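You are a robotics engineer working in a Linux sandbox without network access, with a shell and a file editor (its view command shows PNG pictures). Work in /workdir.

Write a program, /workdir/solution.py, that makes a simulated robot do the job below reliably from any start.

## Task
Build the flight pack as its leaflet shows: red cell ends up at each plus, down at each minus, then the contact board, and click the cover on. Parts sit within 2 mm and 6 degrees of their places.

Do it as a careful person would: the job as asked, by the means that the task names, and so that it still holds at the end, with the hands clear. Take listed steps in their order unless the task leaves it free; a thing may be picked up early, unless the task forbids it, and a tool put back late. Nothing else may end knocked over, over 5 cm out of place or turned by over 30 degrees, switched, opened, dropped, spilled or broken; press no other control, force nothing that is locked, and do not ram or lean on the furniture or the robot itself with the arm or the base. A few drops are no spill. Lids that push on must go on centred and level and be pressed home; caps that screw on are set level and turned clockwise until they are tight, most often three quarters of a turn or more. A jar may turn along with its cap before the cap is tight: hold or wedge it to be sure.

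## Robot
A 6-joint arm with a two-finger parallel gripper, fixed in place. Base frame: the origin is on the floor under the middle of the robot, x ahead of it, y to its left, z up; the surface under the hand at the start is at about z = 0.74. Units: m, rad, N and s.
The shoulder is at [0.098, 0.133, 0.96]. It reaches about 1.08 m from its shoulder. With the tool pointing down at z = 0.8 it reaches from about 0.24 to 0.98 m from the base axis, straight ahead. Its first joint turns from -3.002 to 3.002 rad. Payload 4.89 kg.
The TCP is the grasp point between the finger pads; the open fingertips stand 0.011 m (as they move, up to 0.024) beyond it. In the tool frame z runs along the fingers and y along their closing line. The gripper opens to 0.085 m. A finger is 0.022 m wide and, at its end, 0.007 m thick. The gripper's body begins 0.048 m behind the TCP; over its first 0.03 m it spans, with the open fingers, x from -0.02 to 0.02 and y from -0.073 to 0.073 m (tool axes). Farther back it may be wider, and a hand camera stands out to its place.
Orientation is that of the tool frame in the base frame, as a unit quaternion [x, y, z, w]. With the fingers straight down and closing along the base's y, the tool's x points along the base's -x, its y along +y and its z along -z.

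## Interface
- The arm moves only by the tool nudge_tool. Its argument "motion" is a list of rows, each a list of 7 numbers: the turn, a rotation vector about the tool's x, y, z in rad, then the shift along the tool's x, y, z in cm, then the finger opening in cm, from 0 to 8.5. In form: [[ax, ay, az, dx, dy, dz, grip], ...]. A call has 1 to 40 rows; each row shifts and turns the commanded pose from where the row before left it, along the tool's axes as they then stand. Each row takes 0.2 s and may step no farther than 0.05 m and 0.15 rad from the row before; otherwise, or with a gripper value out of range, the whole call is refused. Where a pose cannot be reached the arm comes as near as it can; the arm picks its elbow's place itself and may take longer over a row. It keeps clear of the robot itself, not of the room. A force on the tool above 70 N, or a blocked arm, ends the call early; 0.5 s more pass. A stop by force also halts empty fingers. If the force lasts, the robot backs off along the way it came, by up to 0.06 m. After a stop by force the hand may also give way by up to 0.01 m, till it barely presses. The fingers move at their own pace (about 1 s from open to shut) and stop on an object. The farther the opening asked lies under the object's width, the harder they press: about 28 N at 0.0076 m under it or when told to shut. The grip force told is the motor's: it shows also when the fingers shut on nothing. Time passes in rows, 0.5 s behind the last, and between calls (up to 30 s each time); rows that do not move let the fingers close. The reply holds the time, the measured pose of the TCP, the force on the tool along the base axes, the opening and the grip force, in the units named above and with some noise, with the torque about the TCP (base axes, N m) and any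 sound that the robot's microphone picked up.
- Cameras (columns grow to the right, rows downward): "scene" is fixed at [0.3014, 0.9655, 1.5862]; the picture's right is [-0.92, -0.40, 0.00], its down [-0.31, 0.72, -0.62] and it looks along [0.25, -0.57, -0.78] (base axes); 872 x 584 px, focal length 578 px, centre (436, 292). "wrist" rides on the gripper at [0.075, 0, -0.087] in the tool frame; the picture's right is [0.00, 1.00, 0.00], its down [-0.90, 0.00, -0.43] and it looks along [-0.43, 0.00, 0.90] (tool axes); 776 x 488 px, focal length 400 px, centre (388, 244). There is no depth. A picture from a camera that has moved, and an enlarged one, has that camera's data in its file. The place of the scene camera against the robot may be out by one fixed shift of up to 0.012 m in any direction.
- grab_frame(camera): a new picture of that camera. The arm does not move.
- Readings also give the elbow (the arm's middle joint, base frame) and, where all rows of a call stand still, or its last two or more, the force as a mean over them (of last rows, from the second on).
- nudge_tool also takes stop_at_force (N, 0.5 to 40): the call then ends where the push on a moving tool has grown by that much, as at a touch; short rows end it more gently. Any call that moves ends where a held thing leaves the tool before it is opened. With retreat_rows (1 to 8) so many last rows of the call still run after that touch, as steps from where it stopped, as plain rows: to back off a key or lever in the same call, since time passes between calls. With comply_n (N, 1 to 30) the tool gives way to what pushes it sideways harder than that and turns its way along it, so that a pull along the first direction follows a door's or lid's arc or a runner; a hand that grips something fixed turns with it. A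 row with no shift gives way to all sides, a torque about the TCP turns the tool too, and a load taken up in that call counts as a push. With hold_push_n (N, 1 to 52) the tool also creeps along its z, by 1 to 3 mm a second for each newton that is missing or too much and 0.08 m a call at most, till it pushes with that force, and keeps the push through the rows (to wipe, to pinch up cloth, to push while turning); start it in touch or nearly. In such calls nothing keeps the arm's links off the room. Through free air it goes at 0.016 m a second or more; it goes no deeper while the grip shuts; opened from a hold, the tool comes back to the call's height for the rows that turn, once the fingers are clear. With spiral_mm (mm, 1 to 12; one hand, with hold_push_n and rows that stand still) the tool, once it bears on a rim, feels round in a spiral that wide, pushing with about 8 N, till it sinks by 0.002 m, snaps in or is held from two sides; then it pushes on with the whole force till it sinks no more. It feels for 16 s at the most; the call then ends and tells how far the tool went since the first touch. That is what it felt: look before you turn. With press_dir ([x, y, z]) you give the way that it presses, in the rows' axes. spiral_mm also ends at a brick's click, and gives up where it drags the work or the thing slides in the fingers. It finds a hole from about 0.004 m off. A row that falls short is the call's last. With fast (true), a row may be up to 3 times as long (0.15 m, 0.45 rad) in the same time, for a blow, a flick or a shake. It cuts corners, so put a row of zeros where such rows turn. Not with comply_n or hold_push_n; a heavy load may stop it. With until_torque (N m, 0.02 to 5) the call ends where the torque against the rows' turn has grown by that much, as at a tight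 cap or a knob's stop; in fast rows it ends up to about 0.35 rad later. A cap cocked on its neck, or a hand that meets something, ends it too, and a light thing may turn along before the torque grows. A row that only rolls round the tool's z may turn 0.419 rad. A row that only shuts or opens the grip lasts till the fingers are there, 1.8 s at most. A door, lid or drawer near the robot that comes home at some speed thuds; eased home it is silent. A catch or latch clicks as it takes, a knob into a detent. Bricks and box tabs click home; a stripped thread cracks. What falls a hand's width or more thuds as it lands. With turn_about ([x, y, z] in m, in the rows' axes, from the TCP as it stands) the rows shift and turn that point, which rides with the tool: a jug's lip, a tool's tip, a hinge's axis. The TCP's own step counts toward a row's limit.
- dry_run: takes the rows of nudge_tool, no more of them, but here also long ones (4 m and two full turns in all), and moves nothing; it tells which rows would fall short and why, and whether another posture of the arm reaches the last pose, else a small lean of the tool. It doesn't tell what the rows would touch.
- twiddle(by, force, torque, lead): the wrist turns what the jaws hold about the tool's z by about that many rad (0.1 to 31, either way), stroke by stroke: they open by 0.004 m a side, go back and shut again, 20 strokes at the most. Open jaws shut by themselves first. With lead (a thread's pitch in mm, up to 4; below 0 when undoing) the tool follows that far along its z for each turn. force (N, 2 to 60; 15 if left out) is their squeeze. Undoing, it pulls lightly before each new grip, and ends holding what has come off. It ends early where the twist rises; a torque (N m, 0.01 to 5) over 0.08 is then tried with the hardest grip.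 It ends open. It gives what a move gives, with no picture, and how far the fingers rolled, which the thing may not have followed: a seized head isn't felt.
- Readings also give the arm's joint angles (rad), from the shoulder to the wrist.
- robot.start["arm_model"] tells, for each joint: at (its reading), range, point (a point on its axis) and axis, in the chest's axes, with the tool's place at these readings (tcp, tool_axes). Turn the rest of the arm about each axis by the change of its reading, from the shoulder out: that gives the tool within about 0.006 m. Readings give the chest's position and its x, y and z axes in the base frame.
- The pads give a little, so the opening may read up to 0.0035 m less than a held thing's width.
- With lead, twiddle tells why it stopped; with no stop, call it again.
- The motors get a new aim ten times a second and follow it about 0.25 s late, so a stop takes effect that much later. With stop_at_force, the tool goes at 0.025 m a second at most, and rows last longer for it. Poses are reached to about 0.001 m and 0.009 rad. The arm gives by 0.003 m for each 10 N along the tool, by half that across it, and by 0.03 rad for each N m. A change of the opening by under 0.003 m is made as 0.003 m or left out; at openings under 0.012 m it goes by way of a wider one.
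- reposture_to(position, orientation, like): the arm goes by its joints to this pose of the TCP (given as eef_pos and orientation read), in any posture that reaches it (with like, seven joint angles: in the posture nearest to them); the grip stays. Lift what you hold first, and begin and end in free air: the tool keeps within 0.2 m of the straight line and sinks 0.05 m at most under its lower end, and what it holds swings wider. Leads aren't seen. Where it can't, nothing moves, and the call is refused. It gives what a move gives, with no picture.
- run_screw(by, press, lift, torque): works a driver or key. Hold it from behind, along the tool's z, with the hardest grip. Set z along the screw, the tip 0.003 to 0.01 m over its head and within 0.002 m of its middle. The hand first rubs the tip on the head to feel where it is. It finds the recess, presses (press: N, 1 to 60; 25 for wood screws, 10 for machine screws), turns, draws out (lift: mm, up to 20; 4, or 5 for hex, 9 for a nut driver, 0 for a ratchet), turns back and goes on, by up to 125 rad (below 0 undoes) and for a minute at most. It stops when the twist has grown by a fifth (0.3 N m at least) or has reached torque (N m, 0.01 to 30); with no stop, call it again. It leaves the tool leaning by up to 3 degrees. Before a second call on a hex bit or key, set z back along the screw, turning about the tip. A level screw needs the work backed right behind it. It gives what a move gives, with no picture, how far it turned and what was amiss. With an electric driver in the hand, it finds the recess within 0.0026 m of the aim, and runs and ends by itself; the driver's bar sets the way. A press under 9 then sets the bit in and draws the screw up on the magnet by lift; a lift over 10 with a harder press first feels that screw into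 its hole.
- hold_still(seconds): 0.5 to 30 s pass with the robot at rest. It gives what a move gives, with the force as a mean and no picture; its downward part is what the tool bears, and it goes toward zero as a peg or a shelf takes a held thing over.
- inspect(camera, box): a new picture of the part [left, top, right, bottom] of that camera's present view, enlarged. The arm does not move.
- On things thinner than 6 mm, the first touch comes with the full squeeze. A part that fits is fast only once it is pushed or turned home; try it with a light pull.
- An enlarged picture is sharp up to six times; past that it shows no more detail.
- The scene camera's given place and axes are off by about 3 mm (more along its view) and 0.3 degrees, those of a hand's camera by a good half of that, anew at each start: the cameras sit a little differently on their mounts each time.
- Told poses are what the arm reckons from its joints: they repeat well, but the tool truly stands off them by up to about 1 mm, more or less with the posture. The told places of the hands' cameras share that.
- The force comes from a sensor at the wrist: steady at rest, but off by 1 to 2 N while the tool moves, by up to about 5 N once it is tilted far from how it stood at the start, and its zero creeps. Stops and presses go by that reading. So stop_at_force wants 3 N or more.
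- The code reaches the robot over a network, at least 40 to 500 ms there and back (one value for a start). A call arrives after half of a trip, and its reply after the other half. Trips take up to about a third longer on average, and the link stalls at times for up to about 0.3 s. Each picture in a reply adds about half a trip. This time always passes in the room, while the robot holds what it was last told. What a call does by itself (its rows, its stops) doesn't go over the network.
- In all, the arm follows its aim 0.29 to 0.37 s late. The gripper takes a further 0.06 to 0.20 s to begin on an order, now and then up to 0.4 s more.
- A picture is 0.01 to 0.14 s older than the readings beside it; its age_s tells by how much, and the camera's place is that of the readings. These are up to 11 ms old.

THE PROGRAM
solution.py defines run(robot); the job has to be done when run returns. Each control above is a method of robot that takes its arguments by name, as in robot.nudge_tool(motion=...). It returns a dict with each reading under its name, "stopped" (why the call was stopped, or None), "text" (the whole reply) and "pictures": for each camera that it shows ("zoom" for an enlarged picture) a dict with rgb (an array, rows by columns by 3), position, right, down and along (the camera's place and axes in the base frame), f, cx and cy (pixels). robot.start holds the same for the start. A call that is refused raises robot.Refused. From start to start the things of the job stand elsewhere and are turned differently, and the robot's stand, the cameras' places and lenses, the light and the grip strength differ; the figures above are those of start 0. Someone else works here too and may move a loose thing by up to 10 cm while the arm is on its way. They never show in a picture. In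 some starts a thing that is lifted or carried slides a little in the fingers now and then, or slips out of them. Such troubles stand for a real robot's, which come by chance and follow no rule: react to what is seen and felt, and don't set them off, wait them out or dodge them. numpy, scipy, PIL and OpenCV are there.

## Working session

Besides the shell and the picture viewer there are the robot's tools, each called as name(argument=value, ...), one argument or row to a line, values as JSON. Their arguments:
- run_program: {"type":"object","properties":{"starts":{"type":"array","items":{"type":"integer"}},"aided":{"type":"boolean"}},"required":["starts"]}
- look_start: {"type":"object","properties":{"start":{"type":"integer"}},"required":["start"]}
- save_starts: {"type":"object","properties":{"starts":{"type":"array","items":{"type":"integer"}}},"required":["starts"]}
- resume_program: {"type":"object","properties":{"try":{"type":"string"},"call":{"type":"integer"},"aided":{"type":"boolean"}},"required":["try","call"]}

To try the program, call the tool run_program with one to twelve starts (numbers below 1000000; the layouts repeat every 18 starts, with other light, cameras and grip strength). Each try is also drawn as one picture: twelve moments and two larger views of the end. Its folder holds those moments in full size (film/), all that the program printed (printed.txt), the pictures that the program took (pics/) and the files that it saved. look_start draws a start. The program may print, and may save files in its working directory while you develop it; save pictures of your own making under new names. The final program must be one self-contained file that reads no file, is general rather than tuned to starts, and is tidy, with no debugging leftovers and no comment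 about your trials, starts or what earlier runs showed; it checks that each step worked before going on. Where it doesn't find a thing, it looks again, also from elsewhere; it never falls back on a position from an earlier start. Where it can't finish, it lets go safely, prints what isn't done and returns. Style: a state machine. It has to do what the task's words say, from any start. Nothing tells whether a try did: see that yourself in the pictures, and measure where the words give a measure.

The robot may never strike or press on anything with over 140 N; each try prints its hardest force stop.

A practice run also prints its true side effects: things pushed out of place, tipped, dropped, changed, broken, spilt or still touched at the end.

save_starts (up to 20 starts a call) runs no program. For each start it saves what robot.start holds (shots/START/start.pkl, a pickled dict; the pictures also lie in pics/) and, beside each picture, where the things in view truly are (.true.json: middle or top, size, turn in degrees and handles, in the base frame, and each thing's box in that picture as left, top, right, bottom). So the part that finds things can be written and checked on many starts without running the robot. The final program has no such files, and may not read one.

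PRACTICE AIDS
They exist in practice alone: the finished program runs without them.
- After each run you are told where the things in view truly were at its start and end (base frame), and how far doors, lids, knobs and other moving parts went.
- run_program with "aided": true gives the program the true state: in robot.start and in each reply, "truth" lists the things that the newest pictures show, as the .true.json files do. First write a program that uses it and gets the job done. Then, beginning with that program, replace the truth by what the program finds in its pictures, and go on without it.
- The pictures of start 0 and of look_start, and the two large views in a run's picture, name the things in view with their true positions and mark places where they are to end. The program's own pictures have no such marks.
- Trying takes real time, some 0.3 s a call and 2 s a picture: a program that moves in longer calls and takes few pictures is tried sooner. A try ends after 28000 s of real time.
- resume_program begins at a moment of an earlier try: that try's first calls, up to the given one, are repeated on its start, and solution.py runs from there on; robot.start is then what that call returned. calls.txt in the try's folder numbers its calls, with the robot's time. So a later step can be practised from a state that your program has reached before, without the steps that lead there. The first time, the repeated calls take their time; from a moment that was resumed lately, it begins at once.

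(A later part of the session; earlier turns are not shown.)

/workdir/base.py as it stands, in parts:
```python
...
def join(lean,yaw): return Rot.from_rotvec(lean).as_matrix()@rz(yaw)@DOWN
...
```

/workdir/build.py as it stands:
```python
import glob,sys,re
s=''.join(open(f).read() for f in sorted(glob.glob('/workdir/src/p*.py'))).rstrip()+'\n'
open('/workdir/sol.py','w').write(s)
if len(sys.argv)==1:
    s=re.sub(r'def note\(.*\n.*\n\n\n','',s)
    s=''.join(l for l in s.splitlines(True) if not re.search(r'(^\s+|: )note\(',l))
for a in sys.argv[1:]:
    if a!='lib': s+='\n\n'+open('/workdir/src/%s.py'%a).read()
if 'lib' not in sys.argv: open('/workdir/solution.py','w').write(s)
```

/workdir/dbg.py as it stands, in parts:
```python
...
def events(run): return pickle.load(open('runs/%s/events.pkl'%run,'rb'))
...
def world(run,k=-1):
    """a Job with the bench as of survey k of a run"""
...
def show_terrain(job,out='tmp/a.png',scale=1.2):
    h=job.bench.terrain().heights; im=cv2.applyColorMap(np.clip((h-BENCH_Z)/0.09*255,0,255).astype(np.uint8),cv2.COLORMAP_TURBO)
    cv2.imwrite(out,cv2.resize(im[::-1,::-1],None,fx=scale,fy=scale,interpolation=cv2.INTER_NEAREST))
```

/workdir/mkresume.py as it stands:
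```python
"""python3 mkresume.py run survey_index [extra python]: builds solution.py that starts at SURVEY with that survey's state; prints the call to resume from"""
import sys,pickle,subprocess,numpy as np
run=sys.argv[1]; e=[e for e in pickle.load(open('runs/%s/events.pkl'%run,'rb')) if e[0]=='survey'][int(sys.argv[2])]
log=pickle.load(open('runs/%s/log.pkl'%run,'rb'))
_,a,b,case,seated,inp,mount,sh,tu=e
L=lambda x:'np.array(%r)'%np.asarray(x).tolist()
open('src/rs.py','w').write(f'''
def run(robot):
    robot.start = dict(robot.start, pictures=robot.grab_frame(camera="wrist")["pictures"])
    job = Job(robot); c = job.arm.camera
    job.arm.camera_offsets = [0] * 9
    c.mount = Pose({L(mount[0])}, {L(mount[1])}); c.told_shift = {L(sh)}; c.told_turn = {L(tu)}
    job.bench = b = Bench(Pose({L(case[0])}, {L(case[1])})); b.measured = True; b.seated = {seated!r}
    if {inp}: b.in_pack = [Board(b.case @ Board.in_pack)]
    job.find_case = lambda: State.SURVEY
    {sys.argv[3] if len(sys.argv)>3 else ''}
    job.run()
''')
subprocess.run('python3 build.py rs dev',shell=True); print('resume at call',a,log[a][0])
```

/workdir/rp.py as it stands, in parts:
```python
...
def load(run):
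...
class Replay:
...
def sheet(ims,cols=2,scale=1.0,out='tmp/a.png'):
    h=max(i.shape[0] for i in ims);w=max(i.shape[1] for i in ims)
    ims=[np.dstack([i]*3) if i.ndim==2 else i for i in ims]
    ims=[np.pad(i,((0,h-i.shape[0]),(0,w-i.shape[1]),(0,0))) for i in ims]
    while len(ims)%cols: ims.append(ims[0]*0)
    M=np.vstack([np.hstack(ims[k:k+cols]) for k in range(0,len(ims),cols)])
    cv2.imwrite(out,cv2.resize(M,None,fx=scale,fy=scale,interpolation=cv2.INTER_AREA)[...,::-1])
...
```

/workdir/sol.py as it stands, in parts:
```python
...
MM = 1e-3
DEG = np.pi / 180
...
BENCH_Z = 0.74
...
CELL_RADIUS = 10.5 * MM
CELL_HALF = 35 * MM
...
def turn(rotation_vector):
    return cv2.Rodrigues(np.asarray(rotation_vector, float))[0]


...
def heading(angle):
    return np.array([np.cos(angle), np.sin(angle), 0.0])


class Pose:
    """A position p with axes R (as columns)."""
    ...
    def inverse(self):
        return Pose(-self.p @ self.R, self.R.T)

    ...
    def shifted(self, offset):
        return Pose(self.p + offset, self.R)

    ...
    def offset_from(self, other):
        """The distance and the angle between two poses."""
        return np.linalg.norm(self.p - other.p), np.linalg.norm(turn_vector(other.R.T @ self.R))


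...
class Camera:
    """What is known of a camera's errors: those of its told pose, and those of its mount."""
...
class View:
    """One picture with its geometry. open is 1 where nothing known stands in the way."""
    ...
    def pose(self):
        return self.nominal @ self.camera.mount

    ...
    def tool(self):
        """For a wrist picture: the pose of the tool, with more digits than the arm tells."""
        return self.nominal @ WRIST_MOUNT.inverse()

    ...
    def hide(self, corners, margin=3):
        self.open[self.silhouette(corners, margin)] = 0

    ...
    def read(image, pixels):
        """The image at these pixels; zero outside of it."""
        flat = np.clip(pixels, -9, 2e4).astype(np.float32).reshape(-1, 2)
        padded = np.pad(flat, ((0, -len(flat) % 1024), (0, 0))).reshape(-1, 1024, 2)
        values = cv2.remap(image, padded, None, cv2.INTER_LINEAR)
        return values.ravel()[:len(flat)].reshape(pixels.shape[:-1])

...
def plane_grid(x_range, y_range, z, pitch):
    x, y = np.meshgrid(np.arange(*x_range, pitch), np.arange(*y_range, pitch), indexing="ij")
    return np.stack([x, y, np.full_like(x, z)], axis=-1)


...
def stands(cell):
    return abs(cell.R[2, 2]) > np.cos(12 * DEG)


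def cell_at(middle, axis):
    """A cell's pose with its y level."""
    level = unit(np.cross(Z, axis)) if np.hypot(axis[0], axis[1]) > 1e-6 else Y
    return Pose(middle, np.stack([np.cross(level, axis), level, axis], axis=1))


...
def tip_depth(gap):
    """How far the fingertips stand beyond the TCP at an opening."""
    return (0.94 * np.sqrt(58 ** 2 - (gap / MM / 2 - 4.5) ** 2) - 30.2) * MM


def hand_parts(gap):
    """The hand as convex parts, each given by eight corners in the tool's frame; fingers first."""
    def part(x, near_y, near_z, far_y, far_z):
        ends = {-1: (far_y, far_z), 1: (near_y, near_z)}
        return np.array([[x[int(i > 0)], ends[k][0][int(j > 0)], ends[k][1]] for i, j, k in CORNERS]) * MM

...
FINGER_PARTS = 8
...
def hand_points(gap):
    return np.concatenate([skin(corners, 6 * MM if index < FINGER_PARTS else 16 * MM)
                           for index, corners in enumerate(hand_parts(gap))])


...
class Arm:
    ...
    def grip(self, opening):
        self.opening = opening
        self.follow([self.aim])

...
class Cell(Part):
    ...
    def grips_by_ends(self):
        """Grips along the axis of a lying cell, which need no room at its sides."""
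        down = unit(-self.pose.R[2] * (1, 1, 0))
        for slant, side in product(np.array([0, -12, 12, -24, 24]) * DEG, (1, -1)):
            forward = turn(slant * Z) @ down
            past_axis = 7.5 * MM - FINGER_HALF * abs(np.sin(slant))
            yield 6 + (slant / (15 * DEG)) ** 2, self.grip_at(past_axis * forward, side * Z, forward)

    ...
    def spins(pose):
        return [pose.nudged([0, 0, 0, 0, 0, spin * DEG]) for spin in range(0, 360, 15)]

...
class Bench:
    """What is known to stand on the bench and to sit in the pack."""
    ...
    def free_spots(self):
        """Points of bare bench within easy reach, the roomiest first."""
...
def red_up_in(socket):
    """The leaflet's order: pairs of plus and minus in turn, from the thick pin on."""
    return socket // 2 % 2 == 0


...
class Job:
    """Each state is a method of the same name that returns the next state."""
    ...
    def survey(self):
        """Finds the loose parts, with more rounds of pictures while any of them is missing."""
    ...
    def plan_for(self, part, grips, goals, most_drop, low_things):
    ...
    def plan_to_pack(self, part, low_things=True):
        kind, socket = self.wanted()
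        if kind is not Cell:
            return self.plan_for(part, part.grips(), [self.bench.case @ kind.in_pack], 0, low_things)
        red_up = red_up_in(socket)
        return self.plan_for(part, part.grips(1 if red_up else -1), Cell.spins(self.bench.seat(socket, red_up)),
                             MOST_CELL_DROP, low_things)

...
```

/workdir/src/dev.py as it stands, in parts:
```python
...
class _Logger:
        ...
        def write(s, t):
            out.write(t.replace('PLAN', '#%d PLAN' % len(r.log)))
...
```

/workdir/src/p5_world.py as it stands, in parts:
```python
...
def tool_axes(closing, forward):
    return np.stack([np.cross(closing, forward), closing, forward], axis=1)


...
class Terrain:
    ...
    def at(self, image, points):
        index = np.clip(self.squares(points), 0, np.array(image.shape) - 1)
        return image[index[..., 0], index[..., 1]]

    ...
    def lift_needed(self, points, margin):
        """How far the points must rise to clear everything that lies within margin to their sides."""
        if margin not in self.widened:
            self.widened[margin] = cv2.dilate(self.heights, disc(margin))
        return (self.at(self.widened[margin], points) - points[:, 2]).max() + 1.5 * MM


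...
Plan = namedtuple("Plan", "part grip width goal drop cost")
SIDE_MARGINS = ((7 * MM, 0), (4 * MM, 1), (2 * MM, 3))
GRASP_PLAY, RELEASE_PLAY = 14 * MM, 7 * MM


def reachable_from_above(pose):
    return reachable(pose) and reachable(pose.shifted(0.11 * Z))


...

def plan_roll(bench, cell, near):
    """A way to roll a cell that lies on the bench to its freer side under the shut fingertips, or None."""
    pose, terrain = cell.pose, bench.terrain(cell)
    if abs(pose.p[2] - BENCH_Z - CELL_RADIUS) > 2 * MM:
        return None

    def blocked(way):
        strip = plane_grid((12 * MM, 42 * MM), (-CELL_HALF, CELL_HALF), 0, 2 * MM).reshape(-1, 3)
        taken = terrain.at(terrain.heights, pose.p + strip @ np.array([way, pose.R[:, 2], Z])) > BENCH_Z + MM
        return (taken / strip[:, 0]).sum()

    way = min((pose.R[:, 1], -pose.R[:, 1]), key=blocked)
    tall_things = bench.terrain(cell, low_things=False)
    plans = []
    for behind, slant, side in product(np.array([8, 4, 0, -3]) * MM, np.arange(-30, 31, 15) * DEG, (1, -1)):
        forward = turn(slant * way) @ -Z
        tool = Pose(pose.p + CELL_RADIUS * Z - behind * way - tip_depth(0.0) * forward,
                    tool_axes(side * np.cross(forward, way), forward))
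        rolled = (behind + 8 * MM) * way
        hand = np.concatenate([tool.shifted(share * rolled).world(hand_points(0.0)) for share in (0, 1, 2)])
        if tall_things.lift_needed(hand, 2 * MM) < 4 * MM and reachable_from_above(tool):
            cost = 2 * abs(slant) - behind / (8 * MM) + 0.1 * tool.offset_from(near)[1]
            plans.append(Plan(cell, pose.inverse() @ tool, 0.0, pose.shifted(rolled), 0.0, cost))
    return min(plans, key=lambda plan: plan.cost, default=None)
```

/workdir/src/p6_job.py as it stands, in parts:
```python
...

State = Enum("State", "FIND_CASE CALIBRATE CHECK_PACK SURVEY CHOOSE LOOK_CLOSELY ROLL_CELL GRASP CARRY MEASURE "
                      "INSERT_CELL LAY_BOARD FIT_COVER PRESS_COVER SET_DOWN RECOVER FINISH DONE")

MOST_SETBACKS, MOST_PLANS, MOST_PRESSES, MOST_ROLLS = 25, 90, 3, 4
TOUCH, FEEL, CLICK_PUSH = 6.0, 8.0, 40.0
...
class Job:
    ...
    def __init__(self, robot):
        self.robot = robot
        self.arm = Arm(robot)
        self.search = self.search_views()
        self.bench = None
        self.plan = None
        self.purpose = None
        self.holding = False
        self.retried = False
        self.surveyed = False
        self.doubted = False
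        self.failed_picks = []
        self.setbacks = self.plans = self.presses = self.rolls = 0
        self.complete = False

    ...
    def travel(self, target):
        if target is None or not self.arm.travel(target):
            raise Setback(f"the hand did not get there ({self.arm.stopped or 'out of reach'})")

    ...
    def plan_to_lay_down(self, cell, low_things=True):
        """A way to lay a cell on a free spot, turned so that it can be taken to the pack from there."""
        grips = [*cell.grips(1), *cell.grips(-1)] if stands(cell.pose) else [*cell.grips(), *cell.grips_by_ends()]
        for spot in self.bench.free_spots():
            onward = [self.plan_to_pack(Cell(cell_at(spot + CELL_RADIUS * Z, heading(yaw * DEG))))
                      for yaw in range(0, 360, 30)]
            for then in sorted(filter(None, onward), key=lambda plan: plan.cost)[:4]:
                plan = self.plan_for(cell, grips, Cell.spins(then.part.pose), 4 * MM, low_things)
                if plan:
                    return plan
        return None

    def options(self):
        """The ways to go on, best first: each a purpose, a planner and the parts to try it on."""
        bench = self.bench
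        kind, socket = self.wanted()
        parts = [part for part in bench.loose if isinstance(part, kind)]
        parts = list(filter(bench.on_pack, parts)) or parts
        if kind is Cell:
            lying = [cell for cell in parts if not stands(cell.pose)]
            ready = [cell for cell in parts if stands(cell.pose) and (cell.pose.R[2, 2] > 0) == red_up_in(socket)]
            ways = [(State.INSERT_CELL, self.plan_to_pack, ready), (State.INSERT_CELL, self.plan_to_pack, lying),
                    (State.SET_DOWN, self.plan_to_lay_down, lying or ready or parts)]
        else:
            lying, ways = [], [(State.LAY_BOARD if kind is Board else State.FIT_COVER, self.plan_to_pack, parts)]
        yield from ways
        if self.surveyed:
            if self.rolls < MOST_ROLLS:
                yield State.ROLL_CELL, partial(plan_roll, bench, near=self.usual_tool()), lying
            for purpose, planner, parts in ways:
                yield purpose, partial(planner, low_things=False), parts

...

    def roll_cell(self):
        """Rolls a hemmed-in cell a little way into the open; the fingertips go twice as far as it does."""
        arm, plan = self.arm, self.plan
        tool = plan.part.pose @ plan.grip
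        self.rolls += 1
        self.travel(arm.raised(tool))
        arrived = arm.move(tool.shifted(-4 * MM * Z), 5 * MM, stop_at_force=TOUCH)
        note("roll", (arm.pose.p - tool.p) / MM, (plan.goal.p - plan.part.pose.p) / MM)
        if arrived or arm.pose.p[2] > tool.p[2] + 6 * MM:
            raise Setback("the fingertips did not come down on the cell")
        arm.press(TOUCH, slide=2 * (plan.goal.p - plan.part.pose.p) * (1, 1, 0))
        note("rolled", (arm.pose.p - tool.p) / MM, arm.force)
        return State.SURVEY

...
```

View /workdir/tmp/a.png

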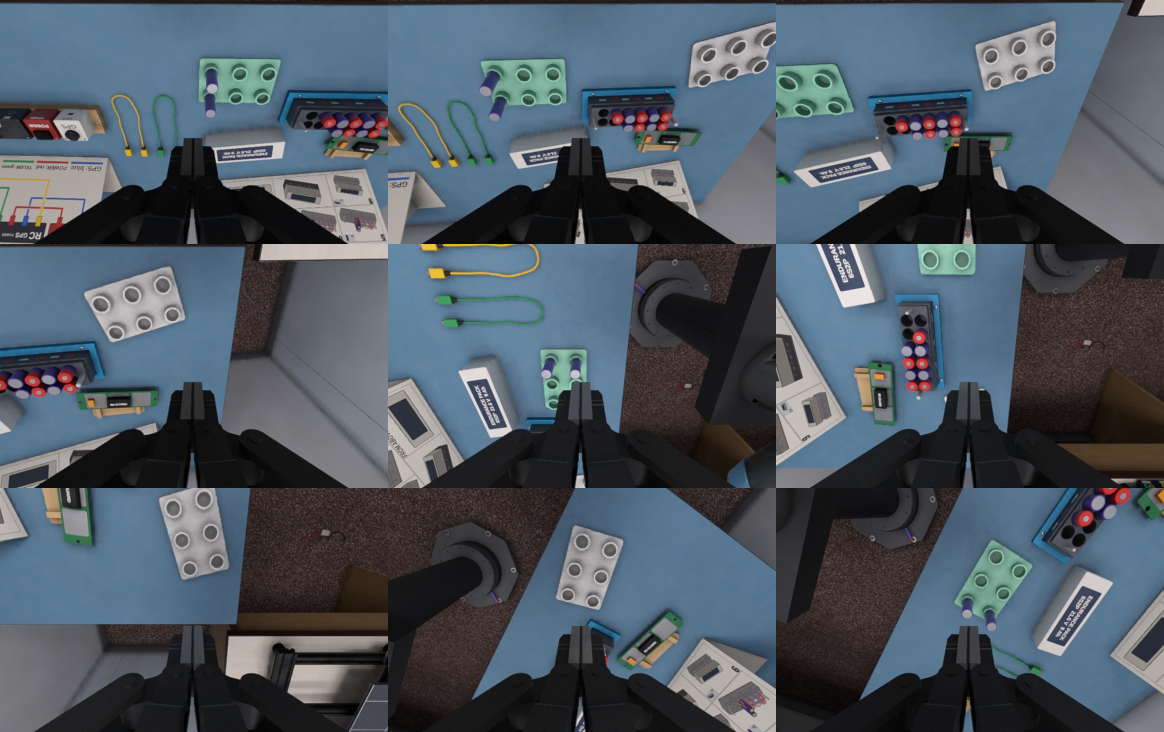

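```bash
cd /workdir && cat > t20.py <<'E'
from dbg import *
import time
fs=sorted(glob.glob('runs/025_start5048/pics/*wrist.png'))[-18:]
cam=Camera(); views=[]
for f in fs:
    j=json.load(open(f[:-3]+'json')); pic=dict(j,rgb=cv2.imread(f)[...,::-1].copy())
    v=View(pic,cam)
    for c in hand_parts(0.0)[:FINGER_PARTS]: v.hide(v.tool.world(c),int(v.focal*0.015))
    views.append(v)
job=Job(Replay('024_start116')); b=job.bench=Bench(Pose([.547,.26,.79],turn(-90*DEG*Z))); b.seated={s:red_up_in(s) for s in range(9)}
it=iter(views); job.look_at=lambda *a,**k: next(it)
job.survey()
for p in b.loose: print(p.name,np.round(p.pose.p,3),np.round(p.pose.R[:,2],2))
show_terrain(job)
for spot in b.free_spots():
    t=time.time()
    onward=[job.plan_to_pack(Cell(cell_at(spot+CELL_RADIUS*Z,heading(y*DEG)))) for y in range(0,360,30)]
    print('spot',np.round(spot,3),[p and round(p.cost,1) for p in onward],round(time.time()-t,1))
    for cell in [p for p in b.loose if isinstance(p,Cell)]:
        grips=[*cell.grips(1),*cell.grips(-1)]
        print('   ',[(lambda q:q and round(q.cost,1))(job.plan_for(cell,grips,Cell.spins(p.part.pose),4*MM,True)) if p else '-' for p in onward])
E
python3 t20.py
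```

```text
survey 2 0 True True
survey 2 0 True True
survey 2 0 True True
cell [ 0.456 -0.006  0.781] [-0. -0. -1.]
cell [ 0.51  -0.006  0.782] [-0. -0. -1.]
contact board [0.647 0.383 0.758] [-0.01  0.01  1.  ]
cover [0.648 0.081 0.792] [0.02 0.   1.  ]
spot [0.57  0.551 0.74 ] [np.float64(4.2), None, None, np.float64(4.1), np.float64(3.8), np.float64(3.8), np.float64(4.2), np.float64(6.2), np.float64(4.3), np.float64(4.3), np.float64(3.9), np.float64(3.9)] 1.2
    [None, '-', '-', None, None, None, None, None, None, None, None, None]
    [None, '-', '-', None, None, None, None, None, None, None, None, None]
spot [ 0.77  -0.023  0.74 ] [np.float64(6.3), None, None, np.float64(3.8), np.float64(7.1), np.float64(4.1), np.float64(4.6), np.float64(7.2), np.float64(3.9), np.float64(4.0), np.float64(3.9), np.float64(4.2)] 1.2
    [None, '-', '-', None, None, None, None, None, None, None, None, None]
    [None, '-', '-', None, None, None, None, None, None, None, None, None]
spot [0.711 0.234 0.74 ] [None, None, np.float64(6.2), np.float64(3.8), np.float64(3.8), np.float64(4.1), None, np.float64(4.2), np.float64(4.3), np.float64(6.4), np.float64(4.3), None] 1.1
    ['-', '-', None, None, None, None, '-', None, None, None, None, '-']
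    ['-', '-', None, None, None, None, '-', None, None, None, None, '-']
spot [0.561 0.471 0.74 ] [np.float64(3.8), np.float64(4.1), np.float64(4.1), np.float64(3.8), np.float64(3.8), np.float64(3.8), np.float64(4.2), np.float64(6.2), np.float64(5.7), None, np.float64(4.3), np.float64(3.9)] 1.3
    [None, None, None, None, None, None, None, None, None, '-', None, None]
    [None, None, None, None, None, None, None, None, None, '-', None, None]
```

```bash
cd /workdir && python3 - <<'E'
def sub(f,a,b):
    s=open(f).read(); assert s.count(a)==1,(f,a,s.count(a)); open(f,'w').write(s.replace(a,b))
sub('src/p6_job.py','''else [*cell.grips(), *cell.grips_by_ends()]
''','''else [*cell.grips(), *cell.grips_by_ends()]
        slanted = [(cost + 12 * grip.R[2, 2] ** 2, grip) for cost, grip in grips if abs(grip.R[2, 2]) < 0.9]
''')
sub('src/p6_job.py','self.plan_for(cell, grips, Cell.spins(then.part.pose), 4 * MM, low_things)','self.plan_for(cell, slanted, Cell.spins(then.part.pose), 4 * MM, low_things)')
E
python3 build.py dev
cat > t21.py <<'E'
"""can every cell of the first survey be laid down?"""
from dbg import *
import sys,io,contextlib,time,multiprocessing as mp
def one(run):
    with contextlib.redirect_stdout(io.StringIO()): job,views=world(run,0)
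    cells=[p for p in job.bench.loose if isinstance(p,Cell)]; t=time.time()
    ok=[job.plan_to_lay_down(c) for c in cells]
    return run,''.join('.' if p is None else str(int(np.degrees(np.arccos(abs(p.grip.R[2,2])))//10)) for p in ok),round((time.time()-t)/len(cells),1)
for r in mp.Pool(2).map(one,sys.argv[1:]): print(r)
E
OMP_NUM_THREADS=1 python3 t21.py 024_start116 024_start112 024_start113 019_start103 019_start108 024_start115
python3 mkdrop.py 024_start116 0 "{}" "right = red_up_in; globals()['red_up_in'] = lambda s: s not in (2, 3, 6, 7)"
```

```text
('024_start116', '555545555555', 1.6)
('024_start112', '555554455555', 1.7)
('024_start113', '444555555.55', 2.0)
('019_start103', '444549555555', 1.6)
('019_start108', '555555555555', 1.6)
('024_start115', '459554555559', 1.5)
resume at call 23
```

resume_program(
  try="024_start116",
  call=23,
  aided=true,
)

```text
start 116: the program ran to its end; ended at 2158 s after 742 calls; force stops 0; side effects: none; picture: runs/026_start116/film.png
truly, at the start (base frame, m): purple lithium cell middle [0.432, 0.607, 0.775], turned 43.0 degrees; purple lithium cell middle [0.379, 0.019, 0.775], turned -136.0 degrees; purple lithium cell middle [0.417, 0.447, 0.781], turned 15.0 degrees; purple lithium cell middle [0.43, 0.395, 0.781], turned 15.0 degrees; purple lithium cell middle [0.689, 0.509, 0.775], turned 140.0 degrees; purple lithium cell middle [0.586, 0.486, 0.775], turned 153.0 degrees; purple lithium cell middle [0.46, 0.101, 0.781], turned 0.0 degrees; purple lithium cell middle [0.514, 0.101, 0.781], turned 0.0 degrees; purple lithium cell middle [0.547, 0.381, 0.775], turned -31.0 degrees; purple lithium cell middle [0.573, 0.085, 0.775], turned -153.0 degrees; purple lithium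 cell middle [0.46, -0.007, 0.781], turned 0.0 degrees; purple lithium cell middle [0.514, -0.007, 0.781], turned 0.0 degrees; green contact board middle [0.651, 0.382, 0.764], turned 83.0 degrees; pack cover middle [0.65, 0.081, 0.767], turned -81.0 degrees; cell case middle [0.547, 0.26, 0.782], turned -90.0 degrees; green cell stand middle [0.487, 0.047, 0.752], turned -90.0 degrees
truly, at the end (base frame, m): purple lithium cell middle [0.457, 0.41, 0.756], turned 5.0 degrees; purple lithium cell middle [0.559, 0.271, 0.779], turned 178.0 degrees; purple lithium cell middle [0.559, 0.247, 0.779], turned 9.0 degrees; purple lithium cell middle [0.559, 0.296, 0.779], turned 7.0 degrees; purple lithium cell middle [0.535, 0.223, 0.779], turned 115.0 degrees; purple lithium cell middle [0.535, 0.271, 0.779], turned 151.0 degrees; purple lithium cell middle [0.535, 0.247, 0.779], turned 0.0 degrees; purple lithium cell middle [0.535, 0.296, 0.779], turned 0.0 degrees; purple lithium cell middle [0.535, 0.321, 0.779], turned -32.0 degrees; purple lithium cell middle [0.559, 0.32, 0.779], turned -146.0 degrees; purple lithium cell middle [0.46, -0.007, 0.781], turned 0.0 degrees; purple lithium cell middle [0.514, -0.007, 0.781], turned 0.0 degrees; green contact board middle [0.651, 0.382, 0.764], turned 83.0 degrees; pack cover middle [0.65, 0.081, 0.767], turned -81.0 degrees; white cell stand middle [0.443, 0.453, 0.752], turned -76.0 degrees; cell case middle [0.547, 0.259, 0.782], turned -90.0 degrees
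   [95 nudge_tool] stopped in row 6: the held thing left the tool; the commanded pose is now the measured one | None
CARRY: the cell is not in the fingers
   [120 nudge_tool] stopped in row 5: the held thing left the tool; the commanded pose is now the measured one | None
CARRY: the cell is not in the fingers
   [208 nudge_tool] stopped in row 21: the held thing left the tool; the commanded pose is now the measured one | thud
CARRY: the cell is not in the fingers
GRASP: the fingers met something on the way to the cell
GRASP: the fingers met something on the way to the cell
   [283 nudge_tool] stopped in row 7: the held thing left the tool; the commanded pose is now the measured one | None
CARRY: the cell is not in the fingers
GRASP: the fingers met something on the way to the cell
GRASP: the fingers met something on the way to the cell
GRASP: the fingers met something on the way to the cell
GRASP: the fingers met something on the way to the cell
GRASP: the fingers met something on the way to the cell
GRASP: the fingers met something on the way to the cell
GRASP: the fingers met something on the way to the cell
GRASP: the fingers met something on the way to the cell
GRASP: the fingers met something on the way to the cell
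GRASP: the fingers met something on the way to the cell
GRASP: the fingers met something on the way to the cell
GRASP: the fingers met something on the way to the cell
GRASP: the fingers met something on the way to the cell
GRASP: the fingers met something on the way to the cell
GRASP: the fingers met something on the way to the cell
GRASP: the fingers met something on the way to the cell
GRASP: the fingers met something on the way to the cell
GRASP: the fingers met something on the way to the cell
GRASP: the fingers met something on the way to the cell
Not done: 3 of the cells, the contact board, the cover.
```

```bash
cd /workdir && grep -A5 "PLAN SET_DOWN" runs/026_start116/notes.txt | cut -c1-200; python3 chk.py 026
```

```text
#447 PLAN SET_DOWN 9 False [0.457 0.41  0.756] [ 0.084 -0.996  0.004] 0.384 0.0 [ 0.    -0.004 -1.   ]
  close 0.641 [-0.427 -0.254 -0.04 ] <err [-0.3 -0.6  0.3] tilt 89.7 90> GRASP: the fingers met something on the way to the cell
case [547.3 259.1] 9
survey 3 1 True True
#471 PLAN SET_DOWN 9 False [0.457 0.41  0.757] [ 0.061 -0.998  0.009] 0.399 0.0 [ 0.001 -0.009 -1.   ]
  close 0.75 [-0.61  -0.015 -0.59 ] <err [-0.3 -0.4  0.1] tilt 90.3 90> GRASP: the fingers met something on the way to the cell
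case [546.9 259.2] 9
survey 3 1 True True
#495 PLAN SET_DOWN 9 False [0.458 0.41  0.756] [ 0.073 -0.997  0.008] 0.886 0.0 [ 0.001 -0.008 -1.   ]
  close 0.641 [-0.678 -0.381 -0.191] <err [-0.2 -0.7 -0.1] tilt 89.8 90> GRASP: the fingers met something on the way to the cell
case [547.2 259.3] 9
survey 3 1 True True
#519 PLAN SET_DOWN 9 False [0.457 0.41  0.756] [ 0.077 -0.997  0.007] 0.901 0.0 [ 0.001 -0.007 -1.   ]
  close 0.758 [-0.502 -0.1   -0.452] <err [-0.3 -0.2 -0.3] tilt 90.2 90> GRASP: the fingers met something on the way to the cell
case [547.  259.3] 9
survey 3 1 True True
#543 PLAN SET_DOWN 9 False [0.457 0.41  0.757] [ 0.074 -0.997  0.012] 1.4 0.0 [ 0.001 -0.012 -1.   ]
  close 0.766 [-0.238 -0.506 -0.8  ] <err [-0.1 -0.7 -0.2] tilt 89.6 90> GRASP: the fingers met something on the way to the cell
case [547.2 259.3] 9
survey 3 1 True True
#567 PLAN SET_DOWN 9 False [0.457 0.41  0.756] [ 0.071 -0.997  0.011] 1.4 0.0 [ 0.001 -0.011 -1.   ]
  close 0.742 [-0.445  0.234 -0.259] <err [-0.2 -0.1  0.1] tilt 90.2 90> GRASP: the fingers met something on the way to the cell
case [547.4 259.2] 9
survey 3 1 True True
#591 PLAN SET_DOWN 9 False [0.457 0.41  0.756] [ 0.065 -0.998  0.012] 1.9 0.0 [-0.016  0.247 -0.969]
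  close 0.633 [-0.439 -0.324 -0.764] <err [ 0.  -0.7 -0.4] tilt 89.9 90> GRASP: the fingers met something on the way to the cell
case [546.9 259.4] 9
survey 3 1 True True
#615 PLAN SET_DOWN 9 False [0.457 0.41  0.756] [ 0.072 -0.997  0.012] 2.0 0.0 [-0.018  0.247 -0.969]
  close 0.719 [-0.648  0.123 -0.66 ] <err [-0.2 -0.2 -0.2] tilt 90.5 90> GRASP: the fingers met something on the way to the cell
case [547.2 259.3] 9
survey 3 1 True True
#639 PLAN SET_DOWN 9 False [0.457 0.41  0.757] [ 0.073 -0.997  0.015] 2.4 0.0 [-0.018  0.244 -0.97 ]
  close 0.672 [-0.186 -0.154 -0.544] <err [ 0.  -0.5  0.2] tilt 89.8 90> GRASP: the fingers met something on the way to the cell
case [547.1 259.2] 9
survey 3 1 True True
#663 PLAN SET_DOWN 9 False [0.457 0.41  0.757] [ 0.073 -0.997  0.015] 2.4 0.0 [-0.018  0.244 -0.97 ]
  close 0.688 [-0.449  0.063 -0.644] <err [-0.2 -0.4 -0. ] tilt 90.4 90> GRASP: the fingers met something on the way to the cell
case [547.  259.2] 9
survey 3 1 True True
#687 PLAN SET_DOWN 9 False [0.457 0.41  0.756] [ 0.075 -0.997  0.006] 2.3 0.0 [ 0.02  -0.263 -0.964]
  close 0.633 [-0.524 -0.265  0.039] <err [-0.  -0.4  0.3] tilt 89.6 90> GRASP: the fingers met something on the way to the cell
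case [547.  259.5] 9
survey 3 1 True True
#711 PLAN SET_DOWN 9 False [0.458 0.41  0.756] [ 0.063 -0.998  0.01 ] 2.4 0.0 [ 0.017 -0.268 -0.963]
  close 0.695 [-0.849 -0.525 -0.553] <err [-0.2 -0.8 -0.3] tilt 89.8 90> GRASP: the fingers met something on the way to the cell
case [547.1 259.2] 9
survey 3 1 True True
#735 PLAN SET_DOWN 9 False [0.458 0.41  0.756] [ 0.064 -0.998  0.009] 2.4 0.0 [ 0.017 -0.267 -0.964]
  close 0.727 [-0.688 -0.006 -0.569] <err [-0.1 -0.3 -0.2] tilt 90.2 90> GRASP: the fingers met something on the way to the cell
Not done: 3 of the cells, the contact board, the cover.
026_start116 None None ([103.0, -178.0, -15.0], -81.0, 0) maxerr [0.7 1.8 1.1] held 0.761 close 0.633 spir 0 surveys 25 Not done: 3 of the c
```

```bash
cd /workdir; grep -E "PLAN|GRASP:|CARRY:" runs/026_start116/notes.txt | sed -n '12,30p' | cut -c1-150; python3 - <<'E'
from dbg import *
log=load('026_start116')
print([ (t['name'],t['centre'],t.get('size'),t['yaw']) for t in log[448][2]['truth'] if 'stand' in t['name']])
ims=[log[i][2]['pictures']['wrist']['rgb'] for i in (448,450)]
sheet(ims,2,1)
E
```

```text
#167 PLAN INSERT_CELL 7  [0.417 0.447 0.782] [-0. -0. -1.] 0.316 0.021 [ 0.  0. -1.]
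#183 PLAN INSERT_CELL 8  [0.66 0.54 0.75] [-0.687  0.726  0.   ] 3.6 0.005 [ 0.486 -0.514 -0.707]
#201 PLAN INSERT_CELL 9  [0.457 0.577 0.75 ] [ 0.01 -1.    0.  ] 6.5 0.034 [-0.006  0.574 -0.819]
CARRY: the cell is not in the fingers
#228 PLAN INSERT_CELL 9 False [0.459 0.484 0.756] [ 0.867  0.498 -0.011] 3.8 0.013 [-0.62  -0.356 -0.699]
  close 0.789 [-0.115 -0.012 -0.372] <err [0.1 0.3 0. ] tilt 89.7 90> GRASP: the fingers met something on the way to the cell
#252 PLAN INSERT_CELL 9 False [0.459 0.484 0.756] [ 0.867  0.498 -0.01 ] 5.0 0.02 [-0.619 -0.356 -0.7  ]
  close 0.766 [-0.186 -0.034 -0.445] <err [-0.1  0.2 -0.2] tilt 90.0 90> GRASP: the fingers met something on the way to the cell
#276 PLAN INSERT_CELL 9 False [0.459 0.484 0.757] [ 0.869  0.495 -0.013] 5.7 0.008 [-0.712 -0.195 -0.674]
CARRY: the cell is not in the fingers
#303 PLAN INSERT_CELL 9 False [0.455 0.409 0.757] [ 0.077 -0.997  0.009] 4.3 0.027 [-0.044  0.564 -0.824]
  close 0.68 [-0.449 -0.246 -0.319] <err [ 0.   0.2 -0.7] tilt 89.7 90> GRASP: the fingers met something on the way to the cell
#327 PLAN INSERT_CELL 9 False [0.457 0.409 0.756] [ 0.062 -0.998  0.02 ] 5.4 0.034 [-0.035  0.556 -0.831]
  close 0.664 [-0.704  0.02  -0.165] <err [-0.4  0.3  0.1] tilt 89.6 90> GRASP: the fingers met something on the way to the cell
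#351 PLAN INSERT_CELL 9 False [0.457 0.41  0.756] [ 0.075 -0.997  0.007] 7.2 0.019 [-0.043  0.566 -0.823]
  close 0.758 [-0.481  0.061 -0.311] <err [-0.2  0.7 -0. ] tilt 90.4 90> GRASP: the fingers met something on the way to the cell
#375 PLAN INSERT_CELL 9 False [0.457 0.41  0.757] [ 0.079 -0.997  0.009] 7.2 0.021 [ 0.166  0.582 -0.796]
  close 0.633 [-0.166 -0.386 -0.786] <err [-0.1  0.2 -0.1] tilt 89.9 90> GRASP: the fingers met something on the way to the cell
#399 PLAN INSERT_CELL 9 False [0.457 0.41  0.756] [ 0.075 -0.997  0.007] 8.1 0.03 [-0.042  0.566 -0.823]
[('white cell stand', [0.443, 0.453, 0.752], [0.154, 0.1, 0.024], -76.0)]
```

View /workdir/tmp/a.png

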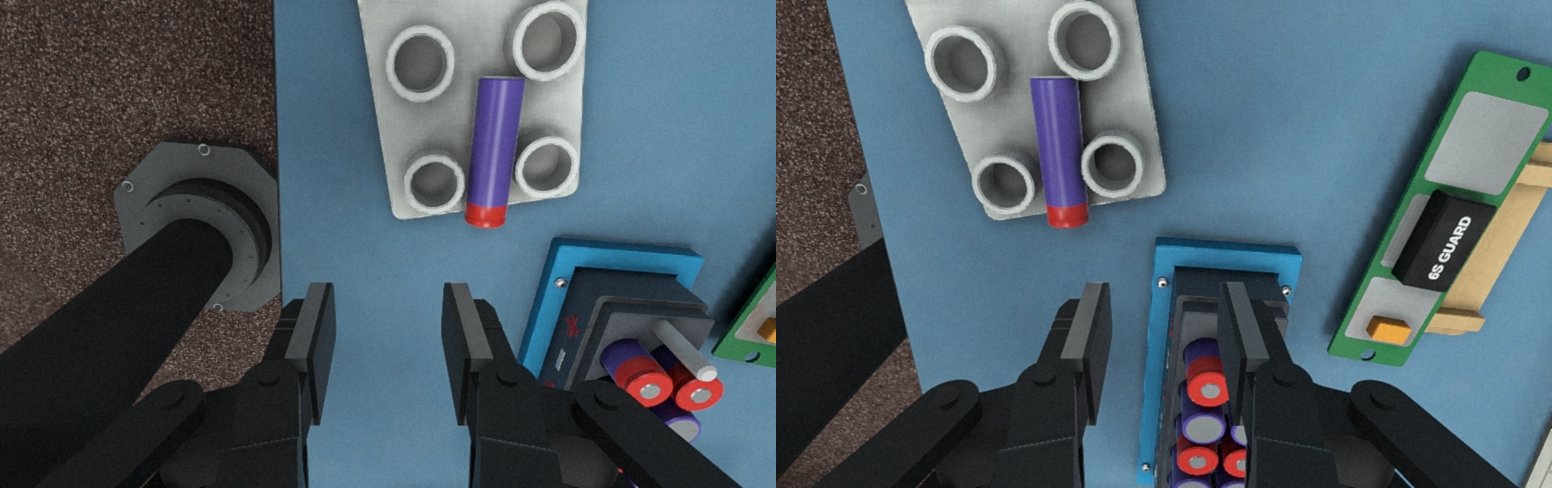

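```bash
cd /workdir && python3 - <<'E'
def sub(f,a,b):
    s=open(f).read(); assert s.count(a)==1,(f,a,s.count(a)); open(f,'w').write(s.replace(a,b))
W='src/p5_world.py'; J='src/p6_job.py'
s=open(W).read(); a=s.index('def plan_roll')
s=s[:a]+'''def way_out(bench, cell):
    """A level direction in which a lying cell gets room, and how far it has to go along its axis for that.

    On the bench it rolls to its freer side. Off a low thing it slides till its front half is in the open.
    """
    pose, terrain = cell.pose, bench.terrain(cell)

    def taken(way, ahead, half_width):
        strip = plane_grid(ahead, (-half_width, half_width), 0, 2 * MM)
        points = pose.p + strip @ np.array([way, np.cross(Z, way), Z])
        return ((terrain.at(terrain.heights, points) > BENCH_Z + MM) | (terrain.at(bench.bare, points) == 0)).mean()

    sides = (pose.R[:, 1], -pose.R[:, 1])
    if pose.p[2] < BENCH_Z + CELL_RADIUS + 2 * MM:
        return min(sides, key=lambda way: sum(taken(way, (12 * MM, far * MM), CELL_HALF) for far in (22, 42))), 0.0
    slides = product([np.cross(side, Z) for side in sides], np.arange(20, 130, 10) * MM)
    return min(slides, key=lambda slide: slide[1] + 0.3 * taken(slide[0], slide[1] + np.array([0, 45]) * MM, 25 * MM))


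def plan_stroke(bench, cell, near):
    """A stroke of the shut fingertips on a hemmed-in cell, or None. The goal tells how far they travel."""
    pose = cell.pose
    if pose.p[2] > BENCH_Z + CELL_RADIUS + 12 * MM:
        return None
    way, slide = way_out(bench, cell)
    tall_things = bench.terrain(cell, low_things=False)
    plans = []
    for behind, slant, side in product(np.array([8, 4, 0, -3]) * MM, np.arange(-30, 31, 15) * DEG, (1, -1)):
        forward = turn(slant * way) @ -Z
        tool = Pose(pose.p + CELL_RADIUS * Z - behind * way - tip_depth(0.0) * forward,
                    tool_axes(side * np.cross(forward, way), forward))
        stroke = (min(slide, LONGEST_SLIDE) or 2 * (behind + 8 * MM)) * way
        hand = np.concatenate([tool.shifted(share * stroke).world(hand_points(0.0)) for share in (0, 0.5, 1)])
        if tall_things.lift_needed(hand, 2 * MM) < 4 * MM and reachable_from_above(tool):
            cost = 2 * abs(slant) - behind / (8 * MM) + 0.1 * tool.offset_from(near)[1]
            plans.append(Plan(cell, pose.inverse() @ tool, 0.0, pose.shifted(stroke), 0.0, cost))
    return min(plans, key=lambda plan: plan.cost, default=None)


'''
s=s.replace('GRASP_PLAY, RELEASE_PLAY = 14 * MM, 7 * MM\n','GRASP_PLAY, RELEASE_PLAY = 14 * MM, 7 * MM\nLONGEST_SLIDE = 40 * MM\n')
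open(W,'w').write(s)
s=open(J).read()
for a,b in (('ROLL_CELL','FREE_CELL'),('roll_cell','free_cell'),('MOST_ROLLS','MOST_STROKES'),('self.rolls','self.strokes'),('plan_roll','plan_stroke'),
 ('"""Rolls a hemmed-in cell a little way into the open; the fingertips go twice as far as it does."""','"""Rolls or slides a hemmed-in cell a little way towards the open, under the shut fingertips."""'),
 ('slide=2 * (plan.goal.p - plan.part.pose.p) * (1, 1, 0))','slide=(plan.goal.p - plan.part.pose.p) * (1, 1, 0))'),
 ('MOST_STROKES = 25, 90, 3, 4','MOST_STROKES = 25, 90, 3, 6')):
    assert a in s,a; s=s.replace(a,b)
open(J,'w').write(s)
E
python3 build.py dev; python3 - <<'E'
from dbg import *
for k,e in enumerate([e for e in events('026_start116') if e[0]=='survey'][:8]): print(k,e[1],len(e[4]))
job,views=world('017_start31',-1)
for p in job.bench.loose:
    if isinstance(p,Cell) and not stands(p.pose): print('31',np.round(p.pose.p,3),way_out(job.bench,p))
for k in (3,6):
    job,views=world('026_start116',k)
    for p in job.bench.loose:
        if isinstance(p,Cell) and not stands(p.pose): print(np.round(p.pose.p,3),way_out(job.bench,p))
sheet([load('026_start116')[i][2]['pictures']['wrist']['rgb'] for i in (229,231)],2,.7)
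E
```

```text
0 2 0
1 99 5
2 124 5
3 212 9
4 236 9
5 260 9
6 287 9
7 311 9
survey 3 1 True True
31 [0.799 0.547 0.75 ] (array([-0.99952154, -0.03093033,  0.        ]), 0.0)
survey 3 1 True True
[0.459 0.484 0.756] (array([ 0.86704598,  0.49822814, -0.        ]), np.float64(0.03))
survey 3 1 True True
[0.455 0.409 0.757] (array([ 0.07734017, -0.99700476,  0.        ]), np.float64(0.03))
```

View /workdir/tmp/a.png

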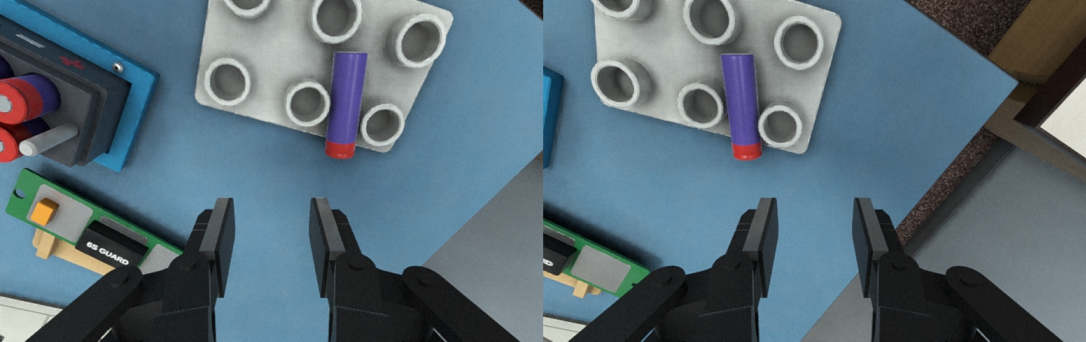

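```bash
cd /workdir && ls && cat mkresume.py && cat build.py && wc -l src/*.py && sed -n 1,60p runs/026_start116/calls.txt | head -40
```

```text
base.py
build.py
chk.py
dbg.py
g1.py
g2.py
g3.py
g4.py
geo.py
mkdrop.py
mkresume.py
mont.py
pics
rp.py
runs
shots
sol.py
solution.py
src
start0
t1.py
t10.py
t11.py
t12.py
t13.py
t14.py
t15.py
t16.py
t17.py
t18.py
t19.py
t2.py
t20.py
t21.py
t3.py
t4.py
t5.py
t6.py
t7.py
t8.py
t9.py
tmp
"""python3 mkresume.py run survey_index [extra python]: builds solution.py that starts at SURVEY with that survey's state; prints the call to resume from"""
import sys,pickle,subprocess,numpy as np
run=sys.argv[1]; e=[e for e in pickle.load(open('runs/%s/events.pkl'%run,'rb')) if e[0]=='survey'][int(sys.argv[2])]
log=pickle.load(open('runs/%s/log.pkl'%run,'rb'))
_,a,b,case,seated,inp,mount,sh,tu=e
L=lambda x:'np.array(%r)'%np.asarray(x).tolist()
open('src/rs.py','w').write(f'''
def run(robot):
    robot.start = dict(robot.start, pictures=robot.grab_frame(camera="wrist")["pictures"])
    job = Job(robot); c = job.arm.camera
    job.arm.camera_offsets = [0] * 9
    c.mount = Pose({L(mount[0])}, {L(mount[1])}); c.told_shift = {L(sh)}; c.told_turn = {L(tu)}
    job.bench = b = Bench(Pose({L(case[0])}, {L(case[1])})); b.measured = True; b.seated = {seated!r}
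    if {inp}: b.in_pack = [Board(b.case @ Board.in_pack)]
    job.find_case = lambda: State.SURVEY
    {sys.argv[3] if len(sys.argv)>3 else ''}
    job.run()
''')
subprocess.run('python3 build.py rs dev',shell=True); print('resume at call',a,log[a][0])
import glob,sys,re
s=''.join(open(f).read() for f in sorted(glob.glob('/workdir/src/p*.py'))).rstrip()+'\n'
open('/workdir/sol.py','w').write(s)
if len(sys.argv)==1:
    s=re.sub(r'def note\(.*\n.*\n\n\n','',s)
    s=''.join(l for l in s.splitlines(True) if not re.search(r'(^\s+|: )note\(',l))
for a in sys.argv[1:]:
    if a!='lib': s+='\n\n'+open('/workdir/src/%s.py'%a).read()
if 'lib' not in sys.argv: open('/workdir/solution.py','w').write(s)
   68 src/dev.py
  121 src/p1_geometry.py
  320 src/p2_vision.py
  227 src/p3_find.py
  220 src/p4_arm.py
  333 src/p5_world.py
  478 src/p6_job.py
   21 src/rs.py
   19 src/sv.py
 1807 total
1 3.4 s nudge_tool
2 3.8 s inspect
3 9.5 s nudge_tool
4 9.8 s inspect
5 16.5 s nudge_tool
6 16.8 s inspect
7 21.9 s nudge_tool
8 22.3 s inspect
9 26.3 s nudge_tool
10 26.7 s grab_frame
11 29.7 s nudge_tool
12 30.1 s grab_frame
13 32.9 s nudge_tool
14 33.2 s grab_frame
15 35.5 s nudge_tool
16 35.8 s grab_frame
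17 38.2 s nudge_tool
18 38.6 s grab_frame
19 41.0 s nudge_tool
20 41.4 s grab_frame
21 43.6 s nudge_tool
22 44.0 s grab_frame
23 46.4 s nudge_tool
24 46.7 s grab_frame
25 49.5 s nudge_tool
26 49.9 s grab_frame
27 52.9 s nudge_tool
28 53.3 s grab_frame
29 56.1 s nudge_tool
30 56.4 s grab_frame
31 58.6 s nudge_tool
32 59.0 s grab_frame
33 61.4 s nudge_tool
34 61.8 s grab_frame
35 64.0 s nudge_tool
36 64.3 s grab_frame
37 66.6 s nudge_tool
38 66.9 s grab_frame
39 69.3 s nudge_tool
40 69.7 s grab_frame
```

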